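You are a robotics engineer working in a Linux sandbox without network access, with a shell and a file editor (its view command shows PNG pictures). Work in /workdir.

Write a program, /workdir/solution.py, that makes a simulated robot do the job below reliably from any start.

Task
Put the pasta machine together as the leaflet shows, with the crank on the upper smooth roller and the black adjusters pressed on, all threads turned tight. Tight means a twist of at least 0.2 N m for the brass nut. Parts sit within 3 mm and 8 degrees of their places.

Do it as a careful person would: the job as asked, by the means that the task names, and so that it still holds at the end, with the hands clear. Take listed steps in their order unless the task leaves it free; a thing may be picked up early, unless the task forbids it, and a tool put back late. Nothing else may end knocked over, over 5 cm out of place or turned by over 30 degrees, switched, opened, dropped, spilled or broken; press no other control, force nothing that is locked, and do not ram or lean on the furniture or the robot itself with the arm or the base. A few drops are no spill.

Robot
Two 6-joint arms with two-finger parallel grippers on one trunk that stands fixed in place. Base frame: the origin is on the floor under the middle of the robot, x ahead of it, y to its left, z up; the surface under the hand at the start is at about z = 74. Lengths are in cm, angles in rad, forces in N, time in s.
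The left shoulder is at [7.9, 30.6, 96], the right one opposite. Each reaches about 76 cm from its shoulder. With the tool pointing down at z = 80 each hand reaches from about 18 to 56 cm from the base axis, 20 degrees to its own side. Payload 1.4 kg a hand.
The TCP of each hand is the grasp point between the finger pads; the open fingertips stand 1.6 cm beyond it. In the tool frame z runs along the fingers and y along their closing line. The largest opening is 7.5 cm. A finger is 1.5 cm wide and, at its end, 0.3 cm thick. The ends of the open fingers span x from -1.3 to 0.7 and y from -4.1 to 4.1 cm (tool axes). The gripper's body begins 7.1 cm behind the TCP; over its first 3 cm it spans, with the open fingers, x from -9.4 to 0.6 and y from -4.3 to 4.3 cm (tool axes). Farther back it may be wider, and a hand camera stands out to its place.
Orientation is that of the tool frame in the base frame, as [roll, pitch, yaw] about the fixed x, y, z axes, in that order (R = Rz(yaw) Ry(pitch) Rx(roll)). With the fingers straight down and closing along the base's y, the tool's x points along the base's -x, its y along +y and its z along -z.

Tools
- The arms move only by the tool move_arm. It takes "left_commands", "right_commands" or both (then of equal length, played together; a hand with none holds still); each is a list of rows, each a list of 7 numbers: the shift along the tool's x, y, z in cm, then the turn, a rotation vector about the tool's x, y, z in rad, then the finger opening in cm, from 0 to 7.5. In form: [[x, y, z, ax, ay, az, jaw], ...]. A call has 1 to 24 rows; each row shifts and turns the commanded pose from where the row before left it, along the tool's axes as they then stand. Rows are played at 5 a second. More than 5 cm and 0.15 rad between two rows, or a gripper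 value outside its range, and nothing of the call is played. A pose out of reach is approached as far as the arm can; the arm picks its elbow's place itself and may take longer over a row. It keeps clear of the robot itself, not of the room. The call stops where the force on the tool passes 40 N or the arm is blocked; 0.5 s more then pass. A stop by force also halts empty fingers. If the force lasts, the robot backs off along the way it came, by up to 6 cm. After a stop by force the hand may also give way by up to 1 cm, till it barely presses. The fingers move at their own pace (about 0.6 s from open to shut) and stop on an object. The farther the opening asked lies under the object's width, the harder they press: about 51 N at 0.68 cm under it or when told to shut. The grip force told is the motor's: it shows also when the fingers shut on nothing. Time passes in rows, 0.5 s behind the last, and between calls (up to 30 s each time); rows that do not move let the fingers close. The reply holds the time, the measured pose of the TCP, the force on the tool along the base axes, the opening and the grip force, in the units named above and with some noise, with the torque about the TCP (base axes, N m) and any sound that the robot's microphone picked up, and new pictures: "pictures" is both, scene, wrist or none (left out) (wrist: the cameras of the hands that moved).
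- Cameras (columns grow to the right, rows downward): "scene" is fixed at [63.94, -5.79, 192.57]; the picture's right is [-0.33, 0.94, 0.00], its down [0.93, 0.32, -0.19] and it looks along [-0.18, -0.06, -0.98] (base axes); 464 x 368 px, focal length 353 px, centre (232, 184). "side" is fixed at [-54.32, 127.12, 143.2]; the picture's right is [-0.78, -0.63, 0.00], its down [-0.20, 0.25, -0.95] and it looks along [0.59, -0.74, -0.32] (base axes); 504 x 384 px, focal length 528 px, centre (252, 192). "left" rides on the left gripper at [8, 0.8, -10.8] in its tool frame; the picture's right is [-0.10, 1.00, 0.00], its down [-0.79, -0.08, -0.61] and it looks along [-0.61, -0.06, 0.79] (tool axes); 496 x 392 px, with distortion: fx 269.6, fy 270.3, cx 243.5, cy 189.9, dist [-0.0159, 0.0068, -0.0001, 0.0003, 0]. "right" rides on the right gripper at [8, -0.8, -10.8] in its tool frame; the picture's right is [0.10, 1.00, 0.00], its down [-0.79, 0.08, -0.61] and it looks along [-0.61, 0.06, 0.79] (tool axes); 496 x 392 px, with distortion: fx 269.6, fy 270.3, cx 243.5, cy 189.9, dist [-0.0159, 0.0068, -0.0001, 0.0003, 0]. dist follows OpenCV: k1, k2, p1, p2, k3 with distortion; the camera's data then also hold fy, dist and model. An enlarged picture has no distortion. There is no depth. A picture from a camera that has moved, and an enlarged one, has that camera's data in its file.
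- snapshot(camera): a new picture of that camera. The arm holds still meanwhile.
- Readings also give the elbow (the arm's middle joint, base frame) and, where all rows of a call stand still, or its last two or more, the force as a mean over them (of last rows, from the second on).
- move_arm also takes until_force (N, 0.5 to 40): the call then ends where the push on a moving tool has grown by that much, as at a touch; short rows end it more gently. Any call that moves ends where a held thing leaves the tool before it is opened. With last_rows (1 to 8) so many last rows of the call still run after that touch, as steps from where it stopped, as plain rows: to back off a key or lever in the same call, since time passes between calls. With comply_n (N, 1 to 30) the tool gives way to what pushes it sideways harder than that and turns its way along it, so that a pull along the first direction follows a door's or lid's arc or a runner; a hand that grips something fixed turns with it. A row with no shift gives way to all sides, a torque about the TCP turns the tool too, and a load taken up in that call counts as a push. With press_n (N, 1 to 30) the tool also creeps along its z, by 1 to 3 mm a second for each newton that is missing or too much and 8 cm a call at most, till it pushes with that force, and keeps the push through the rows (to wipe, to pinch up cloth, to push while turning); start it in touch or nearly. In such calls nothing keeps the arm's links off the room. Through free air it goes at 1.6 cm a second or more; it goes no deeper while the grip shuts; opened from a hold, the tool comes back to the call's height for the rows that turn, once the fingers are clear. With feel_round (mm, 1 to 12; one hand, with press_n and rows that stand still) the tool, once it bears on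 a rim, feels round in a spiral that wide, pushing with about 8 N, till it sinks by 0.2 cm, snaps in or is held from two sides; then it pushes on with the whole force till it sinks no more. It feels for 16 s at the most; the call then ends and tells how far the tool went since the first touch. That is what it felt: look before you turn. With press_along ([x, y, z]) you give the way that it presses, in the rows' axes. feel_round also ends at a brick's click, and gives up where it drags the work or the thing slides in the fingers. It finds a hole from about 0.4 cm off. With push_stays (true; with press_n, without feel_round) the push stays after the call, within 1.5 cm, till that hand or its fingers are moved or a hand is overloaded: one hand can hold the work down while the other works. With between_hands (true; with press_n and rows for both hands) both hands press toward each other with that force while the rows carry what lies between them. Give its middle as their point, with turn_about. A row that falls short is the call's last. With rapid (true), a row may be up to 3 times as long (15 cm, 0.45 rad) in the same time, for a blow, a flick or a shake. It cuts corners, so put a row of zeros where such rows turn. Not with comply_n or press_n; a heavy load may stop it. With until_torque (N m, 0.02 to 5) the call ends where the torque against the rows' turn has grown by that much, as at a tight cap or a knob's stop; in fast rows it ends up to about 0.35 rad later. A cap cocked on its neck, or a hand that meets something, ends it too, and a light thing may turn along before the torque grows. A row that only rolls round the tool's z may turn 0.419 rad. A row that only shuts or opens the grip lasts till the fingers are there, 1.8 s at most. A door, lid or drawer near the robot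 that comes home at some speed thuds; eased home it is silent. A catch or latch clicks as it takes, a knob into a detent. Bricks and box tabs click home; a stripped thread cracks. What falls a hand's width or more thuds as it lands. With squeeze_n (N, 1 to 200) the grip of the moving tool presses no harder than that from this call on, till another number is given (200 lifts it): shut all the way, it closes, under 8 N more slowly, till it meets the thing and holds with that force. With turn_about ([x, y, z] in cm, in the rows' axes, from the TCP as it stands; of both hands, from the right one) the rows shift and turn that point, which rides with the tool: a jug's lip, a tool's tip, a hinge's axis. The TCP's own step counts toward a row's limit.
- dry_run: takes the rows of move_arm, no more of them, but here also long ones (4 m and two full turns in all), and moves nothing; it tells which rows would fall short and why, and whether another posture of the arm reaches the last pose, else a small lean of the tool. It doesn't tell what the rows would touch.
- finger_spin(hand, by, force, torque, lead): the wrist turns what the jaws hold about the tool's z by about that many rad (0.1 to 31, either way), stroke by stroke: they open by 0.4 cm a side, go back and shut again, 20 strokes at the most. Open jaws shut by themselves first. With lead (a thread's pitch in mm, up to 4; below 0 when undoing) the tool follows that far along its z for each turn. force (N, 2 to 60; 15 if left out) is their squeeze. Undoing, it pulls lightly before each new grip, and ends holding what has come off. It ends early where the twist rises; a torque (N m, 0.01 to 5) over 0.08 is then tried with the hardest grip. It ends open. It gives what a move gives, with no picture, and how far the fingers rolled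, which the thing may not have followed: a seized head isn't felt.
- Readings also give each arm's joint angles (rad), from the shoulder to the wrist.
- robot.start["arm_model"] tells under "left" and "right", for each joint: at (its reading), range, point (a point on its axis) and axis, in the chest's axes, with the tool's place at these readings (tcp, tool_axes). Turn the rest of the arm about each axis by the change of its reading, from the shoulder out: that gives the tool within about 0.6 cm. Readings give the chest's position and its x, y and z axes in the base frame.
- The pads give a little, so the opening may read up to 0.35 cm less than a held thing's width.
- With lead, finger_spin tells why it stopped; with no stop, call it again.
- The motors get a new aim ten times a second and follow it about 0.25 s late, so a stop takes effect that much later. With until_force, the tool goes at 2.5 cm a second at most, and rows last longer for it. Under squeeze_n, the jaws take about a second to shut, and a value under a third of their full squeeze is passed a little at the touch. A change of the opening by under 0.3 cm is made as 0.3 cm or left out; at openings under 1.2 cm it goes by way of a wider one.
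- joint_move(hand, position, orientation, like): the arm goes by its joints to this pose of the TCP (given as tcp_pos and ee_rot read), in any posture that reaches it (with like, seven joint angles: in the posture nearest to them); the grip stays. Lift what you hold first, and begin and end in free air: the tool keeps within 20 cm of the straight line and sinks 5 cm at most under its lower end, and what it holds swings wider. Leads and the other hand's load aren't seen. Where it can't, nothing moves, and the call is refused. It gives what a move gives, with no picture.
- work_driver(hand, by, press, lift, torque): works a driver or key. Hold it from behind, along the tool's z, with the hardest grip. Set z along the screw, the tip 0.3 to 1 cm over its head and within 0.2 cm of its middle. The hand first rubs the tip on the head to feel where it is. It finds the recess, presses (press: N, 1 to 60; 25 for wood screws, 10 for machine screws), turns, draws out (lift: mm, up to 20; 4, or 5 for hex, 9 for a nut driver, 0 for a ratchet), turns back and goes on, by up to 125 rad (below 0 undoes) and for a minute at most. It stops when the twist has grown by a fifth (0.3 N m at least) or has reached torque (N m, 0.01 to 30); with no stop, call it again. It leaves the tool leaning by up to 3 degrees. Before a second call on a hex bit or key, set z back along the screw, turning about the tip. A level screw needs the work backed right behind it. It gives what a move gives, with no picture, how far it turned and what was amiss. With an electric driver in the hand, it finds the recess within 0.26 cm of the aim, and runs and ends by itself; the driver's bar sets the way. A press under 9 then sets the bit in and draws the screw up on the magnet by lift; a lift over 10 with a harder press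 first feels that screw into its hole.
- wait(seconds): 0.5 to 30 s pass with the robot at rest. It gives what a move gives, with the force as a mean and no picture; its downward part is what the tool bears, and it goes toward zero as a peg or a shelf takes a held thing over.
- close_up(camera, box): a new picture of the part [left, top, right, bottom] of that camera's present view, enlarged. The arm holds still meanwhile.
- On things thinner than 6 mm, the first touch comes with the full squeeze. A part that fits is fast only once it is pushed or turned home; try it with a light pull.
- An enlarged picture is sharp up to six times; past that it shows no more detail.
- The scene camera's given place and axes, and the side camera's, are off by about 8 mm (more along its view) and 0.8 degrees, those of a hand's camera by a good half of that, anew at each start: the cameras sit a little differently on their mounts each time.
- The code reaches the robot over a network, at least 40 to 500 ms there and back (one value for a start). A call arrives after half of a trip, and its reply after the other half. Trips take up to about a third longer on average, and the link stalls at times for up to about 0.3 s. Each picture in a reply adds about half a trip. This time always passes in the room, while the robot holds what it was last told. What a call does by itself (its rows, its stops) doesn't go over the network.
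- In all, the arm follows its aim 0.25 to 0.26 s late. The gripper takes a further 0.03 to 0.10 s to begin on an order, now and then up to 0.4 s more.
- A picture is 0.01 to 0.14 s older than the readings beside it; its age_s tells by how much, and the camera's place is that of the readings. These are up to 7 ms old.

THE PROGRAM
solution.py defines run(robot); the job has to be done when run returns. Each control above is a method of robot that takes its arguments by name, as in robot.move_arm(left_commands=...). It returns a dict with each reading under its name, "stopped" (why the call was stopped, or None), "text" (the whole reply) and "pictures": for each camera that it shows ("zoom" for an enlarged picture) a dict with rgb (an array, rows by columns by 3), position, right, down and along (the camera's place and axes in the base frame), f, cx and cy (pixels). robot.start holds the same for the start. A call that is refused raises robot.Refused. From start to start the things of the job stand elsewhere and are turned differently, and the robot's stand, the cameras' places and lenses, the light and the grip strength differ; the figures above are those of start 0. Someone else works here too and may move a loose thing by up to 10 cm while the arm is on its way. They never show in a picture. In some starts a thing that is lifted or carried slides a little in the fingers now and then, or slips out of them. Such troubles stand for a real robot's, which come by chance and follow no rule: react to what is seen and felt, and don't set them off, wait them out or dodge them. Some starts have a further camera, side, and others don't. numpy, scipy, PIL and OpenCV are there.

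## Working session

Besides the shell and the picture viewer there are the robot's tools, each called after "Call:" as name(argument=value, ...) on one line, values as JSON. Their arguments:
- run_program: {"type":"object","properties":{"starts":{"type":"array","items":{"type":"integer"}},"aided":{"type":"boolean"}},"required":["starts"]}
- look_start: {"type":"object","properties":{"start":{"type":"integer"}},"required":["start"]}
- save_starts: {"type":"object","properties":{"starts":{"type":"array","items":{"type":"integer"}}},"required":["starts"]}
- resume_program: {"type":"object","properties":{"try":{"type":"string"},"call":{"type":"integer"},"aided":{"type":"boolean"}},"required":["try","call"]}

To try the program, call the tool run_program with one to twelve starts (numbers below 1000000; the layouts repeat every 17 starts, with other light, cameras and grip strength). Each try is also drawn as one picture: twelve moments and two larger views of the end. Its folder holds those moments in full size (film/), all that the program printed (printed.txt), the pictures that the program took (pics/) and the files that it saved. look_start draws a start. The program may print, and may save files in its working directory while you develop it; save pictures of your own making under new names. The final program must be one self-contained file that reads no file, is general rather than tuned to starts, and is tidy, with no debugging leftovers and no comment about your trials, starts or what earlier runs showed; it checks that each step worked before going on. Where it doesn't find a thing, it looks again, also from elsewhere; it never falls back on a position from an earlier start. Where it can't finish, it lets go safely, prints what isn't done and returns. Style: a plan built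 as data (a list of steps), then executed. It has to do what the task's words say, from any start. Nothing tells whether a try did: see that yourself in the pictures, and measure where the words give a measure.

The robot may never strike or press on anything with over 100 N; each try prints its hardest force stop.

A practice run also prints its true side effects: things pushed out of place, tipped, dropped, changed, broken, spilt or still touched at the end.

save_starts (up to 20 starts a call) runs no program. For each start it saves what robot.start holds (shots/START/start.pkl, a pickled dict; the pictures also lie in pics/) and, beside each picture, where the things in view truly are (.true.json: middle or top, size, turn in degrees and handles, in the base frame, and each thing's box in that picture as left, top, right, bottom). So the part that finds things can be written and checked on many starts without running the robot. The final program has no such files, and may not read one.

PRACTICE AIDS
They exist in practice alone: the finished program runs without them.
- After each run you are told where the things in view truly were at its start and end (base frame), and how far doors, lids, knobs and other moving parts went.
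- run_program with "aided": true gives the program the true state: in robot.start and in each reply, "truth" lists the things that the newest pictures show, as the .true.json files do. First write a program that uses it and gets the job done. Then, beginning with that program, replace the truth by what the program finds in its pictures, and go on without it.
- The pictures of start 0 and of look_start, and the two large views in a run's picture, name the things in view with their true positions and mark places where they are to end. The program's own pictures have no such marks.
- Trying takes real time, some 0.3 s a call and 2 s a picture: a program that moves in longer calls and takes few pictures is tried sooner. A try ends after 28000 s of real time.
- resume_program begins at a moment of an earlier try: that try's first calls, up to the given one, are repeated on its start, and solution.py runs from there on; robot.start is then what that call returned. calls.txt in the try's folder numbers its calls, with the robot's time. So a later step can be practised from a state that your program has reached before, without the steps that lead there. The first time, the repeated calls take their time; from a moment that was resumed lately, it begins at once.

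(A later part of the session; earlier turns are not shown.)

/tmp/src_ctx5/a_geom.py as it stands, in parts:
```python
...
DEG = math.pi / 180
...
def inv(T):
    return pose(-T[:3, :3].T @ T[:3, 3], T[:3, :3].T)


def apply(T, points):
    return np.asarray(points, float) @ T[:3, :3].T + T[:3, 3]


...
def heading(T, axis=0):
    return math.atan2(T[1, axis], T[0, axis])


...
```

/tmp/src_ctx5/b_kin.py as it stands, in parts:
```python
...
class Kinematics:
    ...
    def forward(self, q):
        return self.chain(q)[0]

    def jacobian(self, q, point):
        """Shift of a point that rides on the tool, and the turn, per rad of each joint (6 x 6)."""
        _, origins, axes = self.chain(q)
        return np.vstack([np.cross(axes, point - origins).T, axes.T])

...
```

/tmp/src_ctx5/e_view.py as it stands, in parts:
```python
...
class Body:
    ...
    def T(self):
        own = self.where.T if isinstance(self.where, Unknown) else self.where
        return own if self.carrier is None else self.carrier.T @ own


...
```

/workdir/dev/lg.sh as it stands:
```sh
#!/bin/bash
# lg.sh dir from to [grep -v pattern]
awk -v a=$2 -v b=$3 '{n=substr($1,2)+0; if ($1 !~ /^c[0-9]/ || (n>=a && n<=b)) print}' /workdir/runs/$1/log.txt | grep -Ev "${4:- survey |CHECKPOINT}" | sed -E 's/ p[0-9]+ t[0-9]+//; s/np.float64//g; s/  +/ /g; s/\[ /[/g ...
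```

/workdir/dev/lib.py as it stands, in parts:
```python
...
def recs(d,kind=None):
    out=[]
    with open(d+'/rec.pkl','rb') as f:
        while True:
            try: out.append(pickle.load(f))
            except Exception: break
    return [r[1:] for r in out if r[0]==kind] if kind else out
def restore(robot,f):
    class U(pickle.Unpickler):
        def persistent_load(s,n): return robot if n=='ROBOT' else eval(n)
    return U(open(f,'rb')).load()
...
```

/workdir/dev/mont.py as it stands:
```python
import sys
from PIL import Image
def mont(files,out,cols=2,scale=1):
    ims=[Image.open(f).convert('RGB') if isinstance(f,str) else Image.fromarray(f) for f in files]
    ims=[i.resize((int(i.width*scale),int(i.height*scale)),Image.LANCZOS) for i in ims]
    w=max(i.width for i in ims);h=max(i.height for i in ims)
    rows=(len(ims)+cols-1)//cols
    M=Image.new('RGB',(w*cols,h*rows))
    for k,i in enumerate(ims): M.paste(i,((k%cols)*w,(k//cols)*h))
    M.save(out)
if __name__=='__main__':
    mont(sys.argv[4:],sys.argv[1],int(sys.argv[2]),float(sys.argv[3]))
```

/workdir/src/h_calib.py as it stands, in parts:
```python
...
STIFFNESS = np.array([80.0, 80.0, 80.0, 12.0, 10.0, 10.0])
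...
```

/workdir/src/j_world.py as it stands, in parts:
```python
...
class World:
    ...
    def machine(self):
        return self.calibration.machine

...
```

```bash
cd /workdir; cat src/m_thread.py src/m_tpress.py src/n_job.py src/o_run.py
```

```text
# ---------------------------------------------------------------- turning the nuts

PITCH, STROKE = 0.125, 3.3
NUT_GRIP = next(g for g in NUT.grips if g.T[2, 2] < -0.999)


class Screwing:
    """A hand over a nut that sits on its thread; angles count clockwise from above."""

    OPEN, LIGHT, TIGHT = 3.7, 2.1, 0.3

    def __init__(self, world, arm, nut, height):
        self.world, self.arm, self.nut, self.height, self.free = world, arm, nut, height, []
        angles, span = np.arange(0, 4 * math.pi, 0.05), round(STROKE / 0.05) + 1
        margins = arm.kin.margin(np.array([self.tool(angle) for angle in angles]))
        least = [margins[k:k + span].min() for k in range(len(angles) // 2)]
        self.first, self.margin = angles[np.argmax(least)], max(least)
        self.last = self.first + STROKE

    def tool(self, angle):
        return self.world.machine @ self.nut.seat @ shift(z=self.height) @ turn(EZ, -angle) @ NUT_GRIP.T

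    @property
    def angle(self):
        middle = self.first + STROKE / 2
        return middle + wrap(-heading(inv(self.world.machine @ self.nut.seat) @ self.arm.tool @ inv(NUT_GRIP.T)) - middle)

    @property
    def twist(self):
        return self.arm.reply[self.arm.hand + "_moment"][2]

    def swing(self, start, end, **options):
        count = max(2, math.ceil(abs(end - start) / 0.144))
        tools = np.array([self.tool(angle) for angle in np.linspace(start, end, count + 1)[1:]])
        if not self.arm.follow(list(self.arm.kin.solve(tools)[0]), **options):
            raise Trouble("the hand was stopped at a nut")

    def drive(self, start, end):
        self.height = max(0.0, self.height - PITCH * (end - start) / (2 * math.pi))
        self.swing(start, end, free=False, force=(0, 0, -1.5))
        trace("  drive %.2f h %.2f" % (end, self.height), self.twist, "%.3f" % (self.arm.aim - self.arm.read)[5], self.arm.reply[self.arm.hand + "_wrist_force"], self.arm.reply[self.arm.hand + "_finger_force"], self.arm.width,
              self.world.machine[:3, :3].T @ self.arm.miss(self.tool(end)))

    def regrip(self, angle, opening, look=True):
        """Opens the fingers, turns them back, measures the nut's height and closes them again."""
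        arm = self.arm
        if arm.jaw != self.OPEN:
            arm.grip(self.OPEN)
            self.swing(self.angle, angle)
        if look:
            self.world.place_machine(arm, self.world.close_up(arm, apply(self.world.machine @ self.nut.seat, (0, 0, -2)), 8.0))
            height, support = measure(self.world, arm, self.nut, EZ, [self.height])
            self.height = max(0.0, height) if support > 0.45 else self.height
        if np.linalg.norm(arm.miss(self.tool(angle))) > 0.15:
            arm.reach(self.tool(angle), 0.15, tries=2)
        arm.grip(opening)
        if not 1.6 < arm.width < 2.9:
            raise Trouble("the fingers do not find the nut")

    def run_down(self):
        """Turns the nut with a light grip till it meets the bar; gives the twist that the free nut takes."""
        for count in range(24):
            self.regrip(self.first, self.LIGHT, count % 3 == 0 or self.height < 0.25)
            angles = np.linspace(self.first, self.last, 2 if self.height > 0.17 else 8)
            for start, end in zip(angles, angles[1:]):
                self.drive(start, end)
                if self.height < 0.1 and self.twist > np.median(self.free or [0.05]) + 0.11:
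                    return
                self.free.append(self.twist)
        raise Trouble("a nut does not run down its thread")

    def tighten(self):
        """Runs the nut down and turns it on with the hardest grip; gives the twist that it then takes beyond friction."""
        self.run_down()
        angle, free = self.first + 1.0, np.median(self.free or [0.05])
        self.arm.relax()
        self.regrip(angle, 0.0)
        for _ in range(8):
            self.drive(angle, angle + 0.12)
            angle += 0.12
            if self.twist > free + self.TIGHT:
                break
        trace("tight", self.twist, free)
        return self.twist - free


def tighten(world, seat):
    """Screws a nut that sits on its rod down to the bar and tight."""
    nut = world.filled[seat]
    arms = sorted(world.arms.values(), key=lambda arm: np.linalg.norm(arm.tool[:3, 3] - apply(world.machine, seat.T[:3, 3])) > 10)
    options = [Screwing(world, arm, nut, seat.rest) for arm in arms]
    screwing = options[0] if options[0].margin > 0.1 else max(options, key=lambda option: option.margin)
    if screwing.margin < 0:
        raise Trouble(f"no hand can turn {seat.name}")
    arm = use(world, screwing.arm)
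    travel(world, arm, screwing.tool(screwing.first) @ shift(z=-3.0), Screwing.OPEN, rest=2)
    confirm_machine(world, arm)
    screwing.height = max(0.0, height_in(world, arm, seat, (seat.rest, 0.0, *seat.gates)))
    if gap(arm.tool, screwing.tool(screwing.first))[0] > 5:
        travel(world, arm, screwing.tool(screwing.first) @ shift(z=-3.0), rest=2)
    arm.reach(screwing.tool(screwing.first), 0.15, tries=2)
    twist = screwing.tighten()
    let_go(world, arm, Screwing.OPEN)
    world.calibration.loosen(0.3, 1.5)
    confirm_machine(world, arm)
    if height_in(world, arm, seat, (0.0, seat.rest)) > 0.25 or twist < 0.24:
        raise Trouble(f"{seat.name} is not tight")
# ---------------------------------------------------------------- pressing push fits home

TIP = np.array([0, 0, 1.6])


def press(arm, tool, way, point, forces):
    """Pushes harder step by step at a pose in touch, till something snaps home; tells whether it did."""
    for force in forces:
        if "snap" in arm.heard or not arm.glide(tool, free=False, force=force * way, point=point, rest=2):
            break
        trace("  press", force, arm.reply[arm.hand + "_wrist_force"], arm.miss(tool, point))
    return "snap" in arm.heard


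def pushing_pose(world, arms, point, way):
    """The arm and the tool pose with which shut fingertips push on a point with least give in the joints."""
    square = Rotation.align_vectors([way], [EZ])[0].as_matrix()
    leans = [np.eye(3)] + [rot(rot(EZ * a * DEG) @ EX * lean * DEG) for lean in (14, 28, 42) for a in range(0, 360, 30)]
    tools = np.array([pose(point, square @ lean @ rot(EZ * a * DEG)) @ shift(*-TIP) for lean in leans for a in range(0, 360, 20)])
    solids, options = world.obstacles(), []
    for arm in arms:
        q, margin, _ = arm.kin.solve(tools)
        margin = np.minimum(margin, arm.kin.margin(tools - pose(STAND_OFF * way) + np.eye(4)))
        chosen = np.flatnonzero(margin > 0.08)
        if len(chosen):
            room = np.minimum(*(clearance(world, arm, tools[chosen] - pose(back * way) + np.eye(4), 0.0, solids) for back in (1.2, STAND_OFF)))
            for k in chosen[room > 0.7]:
                give = arm.torque_for(q[k], 20 * way, TIP) / STIFFNESS
                pressed = q[k] + 1.5 * give
                free = min(margin[k], (pressed - arm.kin.limits[:, 0]).min(), (arm.kin.limits[:, 1] - pressed).min(), pressed[2] - 0.5)
                if free > 0.03:
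                    options.append((30 * np.linalg.norm(give) + 0.35 / free + 3 * (1 - tools[k, :3, 2] @ way), k, arm.hand, give))
    if not options:
        raise Trouble("no hand can get behind the part to push it")
    _, k, hand, give = min(options)
    trace("push pose", hand, tools[k][:3, :3].round(2).tolist(), "give", give, "q", world.arms[hand].kin.solve(tools[k])[0][0])
    return world.arms[hand], tools[k]


def push_in(world, seat, depth, forces):
    """Pushes a seated part along its way in with shut fingertips, this far out from its seat; gives the arm."""
    point, way = seat.T[:3, 3] + depth * seat.out, -seat.out
    arm, tool = pushing_pose(world, world.arms.values(), apply(world.machine, point), world.machine[:3, :3] @ way)
    own = inv(world.machine) @ tool
    travel(world, use(world, arm), world.machine @ moved(own, -STAND_OFF * way), 0.0, rest=2)
    confirm_machine(world, arm)
    arm.reach(world.machine @ moved(own, -0.8 * way), 0.15, TIP)
    tool, way, arm.heard = world.machine @ moved(own, 0.2 * way), world.machine[:3, :3] @ way, ""
    arm.glide(tool, 0.4, free=False)
    world.filled[seat].snapped = press(arm, tool, way, TIP, forces)
    arm.relax()
    arm.glide(moved(arm.tool, -STAND_OFF * way), 1.2, free=False)
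    world.calibration.loosen(0.3, 1.0)
    return arm


def press_home(world, seat):
    """Presses an adjuster on till it snaps."""
    if not world.filled[seat].snapped:
        arm = push_in(world, seat, 3.4, (8, 16, 22, 26, 30, 34, 38))
        if height_in(world, arm, seat, (0.0, *seat.gates)) > 0.25 or not world.filled[seat].snapped:
            raise Trouble(f"{seat.name} does not snap home")


def settle_crank(world, seat):
    """Looks whether the crank has stayed home while it swung down, and else pushes it on."""
    arm = nearest_arm(world, seat)
    for _ in range(3):
        height = height_in(world, arm, seat, (0.0, 0.6, 1.2))
        if height < 0.15:
            return
        arm = push_in(world, seat, 3.2 + max(0.0, height - 0.5), (4, 8))
    raise Trouble(f"{seat.name} does not stay on its axle")
# ---------------------------------------------------------------- getting the table ready

def look_over_table(world, choice=0):
    clear_the_view(world, choice)
    world.survey()


def learn_arms(world):
    for arm in world.arms.values():
        calibrate(world, arm, 6)


def swept_by(world, T):
    """The patch of table over which the base slides to this pose."""
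    plate = BASE.shape.hulls[0]
    return np.vstack([apply(between(world.machine, T, s), plate) for s in (0, 0.5, 1)])


def in_the_way(world, T, things):
    patch = cv2.convexHull(swept_by(world, T)[:, :2].astype(np.float32))
    depth = lambda t: max(cv2.pointPolygonTest(patch, p[:2].tolist(), True) for p in apply(t.T, t.shape.outline))
    return [t for t in things if depth(t) > -1.6]


def rod_reach(world, T):
    """How far the farther rod is from the shoulder on its side."""
    rods = apply(T, [(-ROD, 0, 0), (ROD, 0, 0)])[:, :2]
    return max(np.linalg.norm(rods - arm.kin.root[:2], axis=1).min() for arm in world.arms.values())


def choose_berth(world):
    """A place for the base where a hand can stand straight over each rod, with little in the way."""
    racks, parts = [t for t in world.loose() if not t.kind.grips], [t for t in world.loose() if t.kind.grips]
    floor = Floor(world, [(t.shape, t.T) for t in racks])
    facing = math.copysign(QUARTER, heading(world.machine))
    places = [pose((x, y, world.level), rot(EZ * (facing + a * DEG))) for x in range(37, 47, 2) for y in np.arange(-9, 10, 1.5) for a in (-12, -6, 0, 6, 12)]

    def price(T):
        room = floor.room(apply(T, BASE.shape.outline)).min()
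        return (20 * len(in_the_way(world, T, racks)) + len(in_the_way(world, T, parts)) + 6 / (room + 0.1)
                + 0.6 * max(0, rod_reach(world, T) - 41) + 0.05 * abs(wrap(heading(T) - facing)) / DEG)

    return min((T for T in places if rod_reach(world, T) < 44.5), key=price)


def slide_base(world):
    """Takes the base by its two rods and slides it to its berth."""
    base = Thing(Sighting(BASE, world.machine, None, 1.0))
    ends = [Station(world, base, T, way=(0, 0, 0.1)) for T in (world.machine, world.berth)]
    obstacles = [world.obstacles(), Solids([(BASE.shape, world.berth)])]
    holds = {}
    for h, arm in enumerate(world.arms.values()):
        own = np.array([apply(world.machine, g.T[:3, 3])[1] * arm.kin.side < world.machine[1, 3] * arm.kin.side for g in BASE.grips])
        for end, solids in zip(ends, obstacles):
            end.check(solids, [(h, 0, g) for g in np.flatnonzero(own & np.isfinite(end.costs[h, 0]))])
        costs = np.where(own, ends[0].costs[h, 0] + ends[1].costs[h, 0], np.inf)
        if not np.isfinite(costs.min()):
            raise Trouble(f"the {arm.hand} hand cannot get at the base")
        holds[arm] = BASE.grips[costs.argmin()].T
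    for arm, hold in holds.items():
        travel(world, arm, world.machine @ hold @ shift(z=-STAND_OFF), 3.5, rest=2)
        look_at_machine(world, arm)
        arm.reach(world.machine @ hold, 0.3, tries=2)
    for arm in holds:
        close_fingers(arm, 0.8)
        if arm.width < 0.3:
            raise Trouble(f"the {arm.hand} hand missed its rod")
    rods = {arm: apply(inv(arm.tool), apply(world.machine @ hold, (0, 0, 0))) for arm, hold in holds.items()}
    holds = {arm: inv(world.machine) @ arm.tool for arm in holds}
    now, pull = world.machine, dict.fromkeys(holds, 0.0)
    for _ in range(4):
        count = math.ceil(gap(now, world.berth)[0] / 0.7 + 12 * gap(now, world.berth)[1]) + 2
        rows = {}
        for arm, hold in holds.items():
            path = arm.kin.solve(np.array([between(now, world.berth, (k + 1) / count) @ hold for k in range(count)]))[0]
            pull[arm] += 2.5
            way = (world.berth @ hold - now @ hold)[:3, 3]
            rows[arm] = arm.rows(arm.aims(path, pull[arm] * way / max(1.0, np.linalg.norm(way)))[0])
        play_together(rows)
        now = pose_from_pair([apply(hold, rods[arm]) for arm, hold in holds.items()], [apply(arm.tool, rods[arm]) for arm in holds], world.level)
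        trace("slide", now[:3, 3], heading(now) / DEG, [arm.reply[arm.hand + "_wrist_force"] for arm in holds])
        if gap(now, world.berth)[0] < 0.8 and gap(now, world.berth)[1] < 3 * DEG:
            break
    world.calibration.machine = now
    world.calibration.loosen(0.6, 2)
    for arm in holds:
        arm.relax()
    for arm in holds:
        let_go(world, arm, 3.5)
    world.berth = None


def pose_from_pair(own, found, level):
    """The pose on the table that takes two points of a body to where they were found."""
    angle = lambda pair: math.atan2(*(pair[1] - pair[0])[1::-1])
    R = rot(EZ * (angle(found) - angle(own)))
    return pose((*(np.mean(found, 0) - R @ np.mean(own, 0))[:2], level), R)


def bring_base_near(world):
    for _ in range(3):
        if rod_reach(world, world.machine) < 45:
            return
        world.berth = choose_berth(world)
        trace("berth", world.berth[:3, 3], heading(world.berth) / DEG)
        for thing in in_the_way(world, world.berth, [t for t in world.loose() if t.kind.grips]):
            set_aside(world, thing)
        checkpoint(world, "cleared")
        slide_base(world)
        look_over_table(world)
    raise Trouble("the base does not come within reach")


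def gather(world):
    """Fetches forward the parts that the growing machine would cut off from the hands."""
    for thing in [t for t in world.loose() if t.kind.grips and t.kind is not FRAME]:
        last = max(k for k, seat in enumerate(SEATS) if seat.kind is thing.kind)
        gone = {seat.kind for seat in SEATS[:last]} - {thing.kind}
        built = [(seat.kind.shape, world.machine @ seat.T) for seat in SEATS[:last]]
        is_open = lambda more: Station(world, thing, thing.T).is_open(world.obstacles([thing] + [t for t in world.loose() if t.kind in gone], more))
        if not is_open(built) and is_open([]):
            set_aside(world, thing)
# ---------------------------------------------------------------- the plan

class Step:
    def __init__(self, goal, action, seat=None):
        self.goal, self.action, self.seat = goal, action, seat

    def take(self, world):
        self.action(world, *([self.seat] if self.seat else []))


def make_plan():
    fastenings = {NUT: ("tighten", tighten), ADJUSTER: ("press home", press_home), CRANK: ("settle", settle_crank)}
    plan = [Step("find the parts", look_over_table),
            Step("learn the errors of the arms", learn_arms),
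            Step("bring the base within reach", bring_base_near),
            Step("gather the far parts", gather)]
    for seat in SEATS:
        plan.append(Step(f"fit {seat.name}", install, seat))
        if seat.kind in fastenings:
            verb, action = fastenings[seat.kind]
            plan.append(Step(f"{verb} {seat.name}", action, seat))
    return plan + [Step("draw the hands back", draw_back)]


def draw_back(world):
    for arm in world.arms.values():
        park(world, arm)


def get_clear(world):
    """Takes the strain off the arms, and empty fingers away from whatever they touch."""
    reply = world.robot.wait(seconds=0.5)
    for arm in world.arms.values():
        arm.note(reply)
        if arm.held and arm.width < 0.25:
            world.forget(arm.held)
            arm.held, arm.load = None, 0.0
        room = clearance(world, arm, arm.tool, arm.width, world.obstacles())[0]
        if not arm.held and room < 0.5:
            let_go(world, arm, max(arm.jaw, arm.width + RELEASE))
        elif arm.adrift and room < 2:
            arm.glide(moved(arm.tool, (0, 0, 3)), 0.9, free=False)


def give_up(world, left):
    """Puts down what the hands hold, draws them back and says what is not done."""
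    try:
        get_clear(world)
        for arm in world.arms.values():
            if arm.held:
                put_away(world, arm)
        draw_back(world)
    except (Trouble, world.robot.Refused) as trouble:
        print(f"while letting go: {trouble}")
    print("not done: " + "; ".join(step.goal for step in left))


MOST_SETBACKS = 5


def run(robot):
    world, plan = World(robot), make_plan()
    carry_out(world, plan, set())


def carry_out(world, plan, done):
    setbacks, upset = dict.fromkeys(plan, 0), False
    while left := [step for step in plan if step not in done or step.seat not in (None, *world.filled)]:
        step = left[0]
        done -= set(left)
        if setbacks[step] == MOST_SETBACKS:
            return give_up(world, left)
        try:
            if upset:
                get_clear(world)
                look_over_table(world, max(0, setbacks[step] - 1))
                upset = False
                continue
            trace("STEP", step.goal)
            step.take(world)
            done.add(step)
            checkpoint(world, [plan.index(s) for s in done])
        except (Trouble, world.robot.Refused, ArithmeticError, ValueError, IndexError) as trouble:
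            print(f"{step.goal}: {trouble}")
            trace("TROUBLE", trouble, "" if isinstance(trouble, Trouble) else traceback.format_exc())
            setbacks[step] += 1
            upset = True
    print("the pasta machine is put together")
```

```bash
cd /workdir/runs; grep -hE "stopped|TEXT" 038_start*/log.txt | cut -c1-230 | sed -E 's/^c[0-9]+ p[0-9]+ t[0-9]+ //' | sort | uniq -c | sort -rn | head -20; grep -n "STEP\|TROUBLE" 038_start38/log.txt | cut -c1-140 | head -20; sed -n 1,75p ../src/c_shape.py | grep -n "self\.\(spots\|outline\|corners\|hulls\|centre\|radius\)" ; grep -n "self\.\(spots\|outline\|corners\|hulls\|centre\|radius\)" ../src/c_shape.py
```

```text
      2 TEXT ['the right upper arm leant on something, up to 5 N'] None
      1 stopped right stopped in row 23 (right hand): the held thing left the tool; the commanded pose is now the measured one
      1 TROUBLE the right arm was stopped on its way 
      1 TEXT ['the right upper arm leant on something, up to 4 N'] None
      1 TEXT ['heard: thud', 'stopped in row 23 (right hand): the held thing left the tool; the commanded pose is now the measured one'] 'thud'
1:c0 p0 t0 STEP find the parts
16:c15 p11 t9 STEP learn the errors of the arms
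30:c46 p23 t100 STEP bring the base within reach
65:c123 p45 t235 STEP gather the far parts
67:c123 p45 t235 STEP fit the side frame at the guard end
75:c136 p49 t274 TROUBLE the machine is not where it was 
89:c152 p60 t289 STEP fit the side frame at the guard end
93:c155 p61 t309 TROUBLE the right arm was stopped on its way 
107:c171 p72 t323 STEP fit the side frame at the guard end
213:c258 p88 t506 TROUBLE the side frame at the guard end does not go in 
227:c272 p99 t514 STEP fit the side frame at the guard end
328:c349 p113 t678 TROUBLE the side frame at the guard end does not go in 
342:c363 p124 t684 STEP fit the side frame at the guard end
443:c439 p138 t848 TROUBLE the side frame at the guard end does not go in 
82:        self.spots, self.paints = spots[:, :3], spots[:, 3].astype(int)
89:        self.hulls = [apply(T, (barrel if is_round else corners) * half) for T, half, is_round in self.solid_list]
90:        self.corners = np.vstack(self.hulls)
91:        self.centre = (self.corners.min(0) + self.corners.max(0)) / 2
92:        self.radius = float(np.linalg.norm(self.corners - self.centre, axis=1).max())
93:        self.outline = self.surface(1.5)
```

```bash
cd /workdir; cat src/d_parts.py; cat dev/t_plan.py
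```

```text
# ---------------------------------------------------------------- the parts of the kit

def base_shape(plate=1.2, ease=0.08, rod=8.3, rod_r=0.39, rod_top=13.2, gauge=1.03, ridge=1.82, half=0.24, length=6.0,
               outer=-13.2, end_y=6.16, end_a=-13.46, end_b=-9.76, label_x=4.5, label_a=-7.14, label_b=-5.34):
    """Origin on the table midway between the rods; x toward the crank, y toward the smooth rollers."""
    s = Shape(0.3).box((-14 + ease, 10.4 - ease), (-7.5 + ease, 7.5 - ease), (ease, plate - ease), sides=False, soft=True)
    s.prism(2, [(-label_x, label_a), (label_x, label_a), (label_x, label_b), (-label_x, label_b)], plate, plate, (False, True), False)
    rails = [((outer - half, outer + half), (-length, length))]
    for side in (-1, 1):
        s.rod(2, (side * rod, 0), plate, rod_top, rod_r, (False, False)).hole(2, (side * rod, 0), rod_top, rod_r - 0.08)
        rails.append(((end_a, end_b), (side * end_y - half, side * end_y + half)))
        rails += [((side * rod + off - half, side * rod + off + half), (-length, length)) for off in (-gauge, gauge)]
    for x, y in rails:
        s.box(x, y, (plate, ridge), caps=(False, True), sides=False)
    return s.tint(STEEL, (-11.5, -6, -2, 2, 6), (-4, 0, 6.5), plate).finish()


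def frame_shape(thick=0.7, wide=6.6, tall=9.6, slot=3.5, gapw=0.65, floor=3.7, pin=5.7, pin_r=0.3, pin_top=10.2, bore=0.44):
    """Origin at the middle of the lower edge; x across the plate."""
    outline = [(-wide, 0), (wide, 0), (wide, tall)]
    for y in (slot, -slot):
        outline += [(y + gapw, tall), (y + gapw, floor), (y - gapw, floor), (y - gapw, tall)]
    s = Shape(0.2).prism(0, outline + [(-wide, tall)], -thick, thick).hole(2, (0, 0), tall, bore)
    s.block((-thick, thick), (-wide, wide), (0, floor)).block((-thick, thick), (gapw - slot, slot - gapw), (0, tall))
    for side in (-1, 1):
        s.block((-thick, thick), (side * (slot + gapw), side * wide), (0, tall))
        s.rod(2, (0, side * pin), tall, pin_top, pin_r, (False, True))
    return s.tint(RED, 0, (-5, -1.8, 1.8, 5), (3, 6, 9)).finish()


def roller_shape(ribbed, body=7.5, radius=1.25, bevel=0.2, axle=0.58, tip=11.2, gear_a=-10.08, gear_b=-9.25, gear_r=1.3):
    """Origin at the middle of the drum; x toward the plain end."""
    s = Shape(0.2).rod(0, (0, 0), -body, body, radius, bevel=bevel)
    s.rod(0, (0, 0), body, tip, axle, (False, True)).rod(0, (0, 0), gear_b, -body, axle, (False, False))
    s.rod(0, (0, 0), gear_a, gear_b, gear_r, (False, False), False).hole(0, (0, 0), gear_a, axle - 0.04, -1)
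    for level, sign in ((gear_a + 0.08, -1), (gear_b, 1)):
        s.circle(0, (0, 0), level, gear_r - 0.1, (0, sign), (1, 0.5 * sign), soft=True)
    s.tint(BRASS if ribbed else STEEL, (-6, -3.6, -1.2, 1.2, 3.6, 6), (-0.4, 0.4)).tint(STEEL, (-8.3, 8.5, 10))
    return s.tint(BLACK, -9.7, (-0.7, 0, 0.7), (-0.5, 0.5)).finish()


def block_shape(long=1.2, inner=0.73, waist=0.6, wide=0.94, tall=1.91, under=1.0, foot=0.71):
    """Origin under the middle; x across the frame that it straddles."""
    half = [(long, -wide), (long, wide), (inner, wide), (inner, waist)]
    half += [(-x, y) for x, y in half[:1:-1]]
    outline = half + [(-x, -y) for x, y in half]
    s = Shape(0.08).prism(2, outline, under, tall, (False, True), False)
    s.box((-foot, foot), (-waist, waist), (0, under), caps=(True, False)).block((-long, long), (-waist, waist), (under, tall))
    for side in (-1, 1):
        x = sorted((side * inner, side * long))
        s.box(x, (-wide, wide), (under, tall), caps=(False, False))
        s.line((side * long, -wide, under), (side * long, wide, under), side * EX, -EZ)
    return s.tint(WHITE, (-0.8, 0, 0.8), (-0.3, 0.3), tall).finish()


def bar_shape(wide=0.785, long=6.58, low=0.02, thick=1.18, pin=3.5, pin_r=0.33, pin_top=2.17, bore=0.43, eye=5.7, eye_r=0.35):
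    """Origin under the middle hole; the adjuster's pin stands toward +y."""
    s = Shape(0.12).box((-wide, wide), (-long, long), (low, thick)).rod(2, (0, pin), thick, pin_top, pin_r, (False, True))
    for y, radius in ((-eye, eye_r), (0, bore), (eye, eye_r)):
        s.hole(2, (0, y), thick, radius).hole(2, (0, y), 0, radius, -1)
    return s.tint(STEEL, (-0.3, 0.3), (-4.6, -3, -1.3, 1.3, 2.5, 4.6), 0.9).finish()


def nut_shape(neck=0.8, neck_r=0.8, radius=1.22, tall=1.9, bore=0.42):
    s = Shape(0.08).rod(2, (0, 0), 0, neck, neck_r, (True, False)).rod(2, (0, 0), neck, tall, radius)
    return s.hole(2, (0, 0), tall, bore).hole(2, (0, 0), 0, bore, -1).tint(BRASS, (-0.6, 0.6), (-0.6, 0.6), 1.5).finish()


def guard_shape(deep=1.6, wide=5.8, tall=9.0, wall=0.3, grip_a=-1.32, grip_b=-0.38, grip_y=2.5, top=10.8):
    """Origin under the middle; open toward +x."""
    s = Shape(0.2).prism(2, [(-deep, -wide), (deep, -wide), (deep, wide), (-deep, wide)], 0, tall, (False, True))
    s.line((-deep, -wide, 0), (-deep, wide, 0), -EX, -EX)
    s.block((-deep, wall - deep), (-wide, wide), (0, tall)).block((-deep, deep), (-wide, wide), (tall - wall, tall))
    for side in (-1, 1):
        s.block((-deep, deep), (side * (wide - wall), side * wide), (0, tall))
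        s.line((-deep, side * wide, 0), (deep, side * wide, 0), side * EY, side * EY)
    return s.box((grip_a, grip_b), (-grip_y, grip_y), (tall, top)).tint(RED, -1.4, (-5, 0, 5), (2, 5)).tint(RED, (-1, 1), (-5, 0, 5), 8.8).finish()


def adjuster_shape(stem=2.0, stem_r=0.75, radius=1.15, tall=3.4):
    """Origin at the mouth of the socket; z toward the knob."""
    s = Shape(0.08).rod(2, (0, 0), 0, stem, stem_r, (True, False)).rod(2, (0, 0), stem, tall, radius)
    return s.tint(BLACK, 0, 0, (0.4, 1.2)).tint(BLACK, (-0.5, 0.5), (-0.5, 0.5), 2.8).finish()


def crank_shape(hub=3.2, hub_r=0.95, bore=0.65, seam=2.1, arm=2.7, arm_w=0.6, throw=5.5, over=6.25, grip_r=1.0, end=8.0):
    """Origin at the mouth of the socket; x along the axle, the arm toward -z."""
    s = Shape(0.12).rod(0, (0, 0), 0, hub, hub_r).hole(0, (0, 0), 0, bore, -1).circle(0, (0, 0), seam, hub_r, (1, 0))
    s.box((arm, hub), (-arm_w, arm_w), (-over, -0.8))
    s.tint(STEEL, (0.6, 1.6, 2.6)).tint(STEEL, 2.95, 0, (-2, -4)).tint(WOOD, (4, 5.5, 7), 0, -throw)
    return s.rod(0, (0, -throw), hub, end, grip_r, bevel=0.2).finish()


def roller_rack_shape(inner=7.7, outer=9.05, long=11.25, floor=0.6, wall=2.0, lug=3.0):
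    s = Shape(0.3).block((-inner, inner), (-long, long), (0, floor))
    for side in (-1, 1):
        x = sorted((side * inner, side * outer))
        s.box(x, (-long, long), (0, wall), sides=False, soft=True).line((-inner, side * long, floor), (inner, side * long, floor), EZ, side * EY)
        for y in (-9.75, -3.25, 3.25, 9.75):
            s.block(x, (y - 1.4, y - 0.65), (wall, lug)).block(x, (y + 0.65, y + 1.4), (wall, lug))
    return s.tint(WOOD, (-8.4, -4, 4, 8.4), (-6.5, 0, 6.5), 1).finish()


def frame_rack_shape(wide=6.5, long=6.25, floor=0.8, rib=1.6):
    s = Shape(0.3).box((-wide, wide), (-long, long), (0, floor), sides=False, soft=True)
    for x in (-4.55, -2.45, 2.45, 4.55):
        s.block((x - 0.25, x + 0.25), (-long, long), (floor, rib))
    return s.tint(WOOD, (-5.7, -1, 1, 5.7), (-5, 0, 5), floor).finish()


def bar_rack_shape(wide=5.0, inner=3.6, outer=4.8, tall=1.2, web=0.8, web_top=0.6):
    s = Shape(0.2).box((-web, web), (-inner, inner), (0, web_top), caps=(False, True), sides=False)
    s.box((-wide, wide), (-outer, -inner), (0, tall)).box((-wide, wide), (inner, outer), (0, tall))
    return s.tint(WOOD, (-4, -2, 0, 2, 4), (-4.2, 4.2), 1).tint(WOOD, 0, (-2, 0, 2), 0.5).finish()
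from lib import *
cv2.setNumThreads(1)
class Fake:
    def __init__(s): s.start=start(0)
found=pickle.load(open('data/found.pkl','rb'))
def true_world(L):
    w=World(Fake()); K={k.name:k for k in KIT}; w.outline=np.array([(22,-58),(22,60),(85,60),(85,-58)],np.float32)
    for a in w.arms.values(): a.read=a.kin.solve(parking_poses(a)[0])[0][0]
    add=lambda k,T: w.things.append(Thing(Sighting(k,T,spread(.1,1),1)))
    for t in truth(L):
        n=t['name']
        if 'base' in n: w.calibration.machine=true_pose(t); w.has_machine=True
        elif 'crank' in n: add(CRANK,pz(*t['centre'],t['yaw'])@shift(-4,-2.75,0)@turn(EX,QUARTER))
        elif 'nut' not in n:
            T=true_pose(t)
            if 'bar' in n: T=pz(*t['centre'],t['yaw'])@shift(z=-1.1)
            add(K[n],T)
    for n,T,_ in found[L+17]:
        if 'rack' in n or n in('adjuster','brass nut'): add(K[n],moved(T,(0,0,74-apply(T,K[n].shape.corners)[:,2].min())))
    return w
SEATS=[(FRAME,shift(s*8.3,0,1.2),13,0) for s in (-1,1)]+[(k,shift(0,y,z),z0,0) for z,z0 in ((5.5,7),(8.1,4.5)) for k,y in ((RIBBED,-3.5),(SMOOTH,3.5))]+[(BLOCK,shift(x,y,8.7),3,0) for x in (-8.3,8.3) for y in (-3.5,3.5)]+[(BAR,shift(x,0,10.8),3.5,0) for x in (-8.3,8.3)]+[(NUT,shift(x,0,12),2.5,200) for x in (-8.3,8.3)]+[(GUARD,shift(-11.3,0,1.2),10,0)]+[(ADJUSTER,shift(x,3.5,12),2,30) for x in (-8.3,8.3)]
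for L in globals().get('LS',()):
    w=true_world(L); t0=time.time(); w.berth=pz(43,1,74,90*np.sign(heading(w.machine))); line='%d '%L
    for t in w.loose():
        if t.kind.grips and Floor(w,[],[np.vstack([apply(M,BASE.shape.corners) for M in (w.berth,w.machine)])]).room(apply(t.T,t.shape.corners)).min()<1.5:
            c=plan_move(w,t,None); line+='~'+t.kind.name.split()[-1][:3]+('' if c else '!')
            if c: t.T=c[-1][2].choice(c[-1][1])[1]
    w.calibration.machine=w.berth
    for k,S,up,upr in SEATS:
        opts=[]
        for t in w.loose(k):
            c=plan_move(w,t,[Station(w,t,w.machine@S,(0,0,up),True,upr)])
            if c: opts.append((len(c),t,c))
            if c and len(c)==1: break
        if not opts: line+=' %s:FAIL%s'%(k.name.split()[-1][:3],[t.centre[:2].round().astype(int).tolist() for t in w.loose(k)]); continue
        _,t,c=min(opts,key=lambda o:o[0]); t.seat=S
        if len(c)>1 or k in (NUT,ADJUSTER): line+=' '+k.name.split()[-1][:2]+':'+','.join('%s%.0f%s'%(a.choice(col)[0].hand[0],math.degrees(math.acos(-(a.choice(col)[1]@a.choice(col)[2].T)[2,2])),'p'*a.choice(col)[2].poor) for a,col,b in c)
    print(line,'%.0fs'%(time.time()-t0))
```

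```bash
cd /workdir; dev/lg.sh 038_start38 107 135 | cut -c1-150 | head -48; grep -n " -> " runs/038_start40/log.txt | head -0
```

```text
c123 sight None support .87 seen 821 strain .7 [-.23 -.06 -.14] [-.06 -.02 .12]
c123 STEP gather the far parts
c123 STEP fit the side frame at the guard end
c126 thing side frame score .93 [.23 .03 -.26] turn 1.2 [61.29 -19.64 79.4]
c126 pick right side frame off .34 1.2 room 2.47 margin 1.21
c133 held side frame support .95 seen 127 [.11 -.01 -.05] [.88 1.01 .14] width 1.4
c135 sight right support .00 seen 0 strain .0 [0. 0. 0.] [0. 0. 0.]
c135 sight right support .00 seen 0 strain .0 [0. -0. 0.] [0. 0. 0.]
```

```bash
cd /workdir; dev/lg.sh 038_start38 171 200 | cut -c1-140 | head -44; dev/lg.sh 038_start40 100 215 "survey|CHECK|sight|thing" | cut -c1-140 | grep -A32 "fit the side frame" | head -60
```

```text
c171 sight None support .85 seen 821 strain .1 [.02 .03 -.03] [-.02 .01 -0.]
c171 STEP fit the side frame at the guard end
c174 thing side frame score .51 [.1 -.01 .14] turn .5 [40.48 10.69 79.87]
c174 pick left side frame off .17 .5 room 1.04 margin .84
c181 held side frame support .82 seen 203 [-.09 -.02 -.02] [.26 -.62 -.07] width 1.4
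c183 sight left support .85 seen 519 strain .8 [0. .03 -.02] [.09 .01 .01]
c183 held side frame support .83 seen 205 [-.01 -0. -0.] [-.03 -.16 .03] width 1.4
c183 approach room [.29 2.95] [.9 .46] [-.32 -.79 13.21] [-.71 .2 -.25]
c184 move 13.2 [0. 0. 0.] .0 -> [-.13 -.71 12.61] [-1.24 .4 .19] [-2.6, 1.3, -4.5]
c185 sight left support .84 seen 523 strain 2.2 [.02 .01 -.01] [.08 -.09 .07]
c185 held side frame support .83 seen 204 [-0. 0. 0.] [.03 -.02 .01] width 1.4
c186 move [12.3 10.8] [0. 0. 0.] .0 -> [-.21 -.52 11.77] [-.27 .03 .33] [-.7, 1.0, 11.3]
c187 sight left support .83 seen 515 strain .8 [-0. -.02 .01] [-.05 -.01 -.02]
c187 held side frame support .81 seen 202 [-.06 -0. .15] [-0. .07 -.01] width 1.4
c187 in touch [-.19 -.56 11.85] [-.32 -0. .33]
c188 move 13.0 [.09 .28 0.] .0 -> [-.03 -.31 12.67] [-.78 .27 .15] [-1.7, .6, -4.0]
c189 move [12.3 10.8] [.09 .28 0.] .0 -> [-.26 -.73 11.87] [-1.14 .31 -.13] [-.7, .4, 13.5]
c190 sight left support .85 seen 525 strain .3 [0. -.01 0.] [-.02 -.03 -.02]
c190 held side frame support .82 seen 205 [-.06 -0. .15] [-.03 -.03 -.01] width 1.4
c190 in touch [-.26 -.72 11.85] [-1.09 .32 -.13]
c191 move 13.0 [.22 .3 0.] .0 -> [.19 -.16 12.74] [-.69 .23 -.35] [-2.2, 2.4, -4.0]
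c192 move [12.3 10.8] [.22 .3 0.] .0 -> [-.02 -.53 11.83] [-.68 .22 -.14] [-1.6, -.5, 12.5]
c193 sight left support .84 seen 531 strain 2.3 [-.01 -.02 .01] [-.07 -0. -.03]
c193 held side frame support .81 seen 202 [-.07 -.01 .16] [-0. .03 .02] width 1.4
c193 in touch [.01 -.54 11.85] [-.71 .19 -.16]
c194 move 13.0 [.26 .35 0.] .0 -> [.29 .24 12.76] [-.45 .07 -.08] [-3.2, 2.2, -3.2]
c195 move [12.3 10.8] [.26 .35 0.] .0 -> [.12 -.48 11.85] [-.31 -0. -.28] [.1, -1.0, 13.1]
c196 sight left support .84 seen 529 strain .6 [0. .01 -0.] [.03 -.01 .04]
c196 held side frame support .82 seen 201 [-.06 .01 .16] [-.05 -.01 -.03] width 1.4
c196 in touch [.1 -.49 11.85] [-.29 .05 -.22]
c197 move 13.0 [.1 .28 0.] .0 -> [.24 .07 12.95] [-.01 -.16 -.13] [-2.7, .2, -4.4]
c198 move [12.3 10.8] [.1 .28 0.] .0 -> [-.06 -.5 11.85] [-.61 .23 -.23] [-.6, -.7, 12.2]
c199 move 13.0 [.27 .24 0.] .0 -> [.2 .06 12.76] [-.18 -.01 -.03] [-2.7, 1.6, -4.6]
c200 move [12.3 10.8] [.27 .24 0.] .0 -> [-.11 -.74 11.87] [-1.08 .38 .02] [-.7, .8, 13.2]
c110 STEP fit the side frame at the guard end
c112 pick right side frame off .49 .5 room 2.76 margin .77
c117 held side frame support .84 seen 214 [.2 -.02 .03] [.39 .21 .14] width 1.39
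c119 held side frame support .80 seen 213 [0. .01 -0.] [.02 .05 -.06] width 1.39
c121 put side frame [-.04 .19 -.01]
c127 pick left side frame off .56 .7 room 2.95 margin 1.09
c134 held side frame support .86 seen 245 [.01 .09 -.08] [.35 -.3 .45] width 1.39
c136 held side frame support .65 seen 248 [.04 0. .12] [.58 -3.37 -.18] width 1.39
c136 approach room [.18 2.95] [.95 .51] [.37 .42 13.29] [3.43 -.96 -1.94]
c137 move [12.3 10.8] [0. 0. 0.] .0 -> [.03 -.09 12.29] [.55 -.08 .12] [.0, -.9, 10.5]
c138 held side frame support .72 seen 247 [.05 .07 -.05] [-.31 .18 -.67] width 1.39
c138 in touch [-.01 .03 12.05] [.35 -.01 .82]
c139 move 13.0 [.01 -.01 0.] .0 -> [-.03 -.05 13.] [0. .15 .41] [-3.1, 1.4, -4.3]
c140 move [12.3 10.8] [.01 -.01 0.] .0 -> [-.09 .01 12.] [.39 .14 -.05] [-.9, -.7, 8.8]
c141 held side frame support .73 seen 247 [.04 .03 -.05] [-.15 .09 -.03] width 1.39
c141 in touch [-.13 -.03 12.03] [.3 .3 .02]
c142 move 13.0 [.07 0. 0.] .0 -> [-.09 -.03 12.99] [-.3 .26 .54] [-2.8, 1.7, -4.4]
c143 move [12.3 10.8] [.07 0. 0.] .0 -> [.03 -.06 12.06] [.51 -.03 -.12] [-1.6, .6, 9.0]
c144 held side frame support .75 seen 251 [.19 -.02 .08] [-.07 1.05 .49] width 1.39
c144 in touch [.01 -.18 11.86] [-.55 .24 -.52]
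c145 move 13.0 [.1 .15 0.] .0 -> [.08 -.07 12.82] [-.22 .22 -.16] [-2.8, 1.5, -4.1]
c146 move [12.3 10.8] [.1 .15 0.] .0 -> [-.02 .08 11.83] [-.22 .14 .03] [-.4, -.4, 10.0]
c147 held side frame support .78 seen 248 [.08 .04 .13] [-.22 .55 .05] width 1.39
c147 in touch [-.06 -.06 11.85] [-.76 .36 .05]
c148 move 13.0 [.02 .13 0.] .0 -> [-.09 -.06 12.87] [-.12 .23 -.02] [.1, .1, -4.7]
c149 move [12.3 10.8] [.02 .13 0.] .0 -> [-0. .03 11.85] [-.03 .19 .02] [-.2, 1.1, 9.9]
c150 move 13.0 [.17 .06 0.] .0 -> [.06 .07 13.12] [-.28 .06 .18] [-3.0, 1.5, -4.6]
c151 move [12.3 10.8] [.17 .06 0.] .0 -> [.1 -.01 11.85] [.05 .01 .15] [-.9, .2, 8.0]
c152 move 13.0 [.03 .22 0.] .0 -> [.02 .29 13.25] [.47 -.07 .2] [-2.8, 1.4, -5.0]
c153 move [12.3 10.8] [.03 .22 0.] .0 -> [-.11 .12 11.84] [-.03 -.11 -.05] [-.3, -.5, 8.7]
c154 held side frame support .79 seen 248 [-.04 -.01 .19] [.01 .1 -.02] width 1.39
c154 in touch [-.05 .09 11.83] [-.15 -.18 -.11]
c155 move 13.0 [.01 -.01 0.] .0 -> [-.01 -.3 12.63] [-.69 .05 -.24] [.8, .1, -4.2]
--
c167 STEP fit the side frame at the crank end
c170 pick right side frame off .44 1.3 room 2.95 margin .84
c177 held side frame support .83 seen 215 [.04 .05 -.02] [-.53 .13 -.16] width 1.39
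c179 held side frame support .86 seen 233 [-0. .01 0.] [-.05 -.04 -.11] width 1.39
c179 approach room [.23 2.95] [1.05 .62] [-.27 -.18 13.24] [.01 .05 .36]
c180 move [12.3 10.8] [0. 0. 0.] .0 -> [-.04 .11 10.6] [.09 .27 -.08] [.3, .0, -3.1]
c181 move 7.102286030963576 [0. 0. 0.] .0 -> [-.09 .1 6.94] [.06 .33 -.17] [1.2, .3, -1.4]
c182 move 3.437648808341474 [0. 0. 0.] .0 -> [-.09 .13 3.62] [.12 .23 .13] [.4, -.3, -1.4]
c183 move 1.3199999999999998 [0. 0. 0.] .0 -> [-.09 .12 1.32] [.1 .2 .07] [-.7, .2, -1.6]
c184 move [.92 -.58] [0. 0. 0.] .0 -> [-.1 .2 -.17] [.48 .47 .13] [.7, .3, 3.3]
c185 move -1.2 [-.05 .1 0.] .0 -> [-.19 .11 -.2] [.42 .4 .29] [-7.0, -3.2, 6.7]
c189 measure side frame support .83 seen 248 [-.01 0. -.12] [-.16 -.73 -.41]
c189 STEP fit the lower smooth roller
c192 pick left smooth roller off .39 .7 room .82 margin .27
c199 held smooth roller support .74 seen 177 [.01 .07 -.14] [-.37 -.05 .22] width 2.54
c201 held smooth roller support .85 seen 177 [-.01 -0. .03] [-.02 -.07 -.14] width 2.54
c201 approach room [.66 2.95] [.84 .64] [.1 -.48 6.84] [-.76 .48 -.38]
c202 move [6.6 5.1] [0. 0. 0.] .0 -> [-.01 .28 5.71] [.35 -.02 .07] [.1, .6, -1.7]
c203 held smooth roller support .83 seen 180 [-.03 -.01 .05] [0. -.19 .02] width 2.54
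c203 in touch [-.01 .27 5.66] [.39 -.15 -.01]
c204 move 7.300000000000001 [0. -.13 0.] .0 -> [-.24 -.14 6.93] [-.19 .1 .19] [.1, .6, -4.8]
c205 move [6.6 5.1] [0. -.13 0.] .0 -> [.1 -.09 5.66] [.02 -.23 .16] [-.4, 1.4, -1.3]
c206 held smooth roller support .85 seen 180 [0. .01 0.] [-.01 .06 -.03] width 2.54
c206 in touch [.07 -.08 5.65] [.04 -.15 .18]
c207 move 7.300000000000001 [-.03 -.1 0.] .0 -> [-.1 -.18 7.57] [-.32 .15 .25] [.0, -1.0, -4.7]
c208 move [6.6 5.1] [-.03 -.1 0.] .0 -> [.07 .07 5.51] [-.02 -.1 .21] [.8, -1.0, -1.9]
```

```bash
cd /workdir/dev; cat ../src/b_kin.py | grep -n "STIFF\|def " ; python3 - <<'EOF'
from lib import *
for run,lo,hi in (('038_start38',0,0),('038_start40',0,0)):
    fs=sorted(glob.glob(f'/workdir/runs/{run}/state_*.pkl'),key=lambda f:int(f.split('_')[-1][:-4]))
    w=restore(None,fs[3]); print(run,w.machine[:3,3],heading(w.machine)/DEG)
    fr=recs(f'/workdir/runs/{run}','friction')
    seen=[]
    for r in fr:
        a=w.arms[r[0]]; T=a.kin.forward(r[1]); p=apply(inv(w.machine),T[:3,3])
        if np.hypot(abs(p[0])-8.3,p[1])<2 and 19<p[2]<23 and not any(np.abs(r[1]-s).max()<.1 for s in seen):
            seen.append(r[1]); tip=T[:3,3]-(0,0,7.8); J=a.kin.jacobian(r[1],tip)[:3]; C=J@np.diag(1/STIFFNESS*np.ones(6))@J.T/100
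            M=w.machine[:3,:3]; print(r[0],r[1],'pitch %.0f'%(math.acos(-T[2,2])/DEG),'C.z',M.T@C[:,2],'eig',np.linalg.eigvalsh(C))
EOF
```

```text
10:    def __init__(self, start, hand):
17:    def solve(self, T):
46:    def margin(self, T):
49:    def chain(self, q):
65:    def forward(self, q):
68:    def jacobian(self, q, point):
73:    def holding_torque(self, q):
81:def read_pose(reply, hand):
85:def read_joints(reply, hand):
038_start38 [37.658  6.31  73.912] -92.04823331124133
left [0.447 0.287 1.574 1.124 1.639 0.391] pitch 10 C.z [0.064 0.114 0.209] eig [0.189 0.772 1.041]
left [0.443 0.381 1.47  1.177 1.625 0.394] pitch 7 C.z [0.057 0.085 0.216] eig [0.202 0.782 1.029]
038_start40 [43.4    5.192 74.111] -100.63888026331414
left [0.426 0.406 1.39  0.911 1.66  0.15 ] pitch 25 C.z [0.058 0.314 0.374] eig [0.232 0.86  1.093]
```

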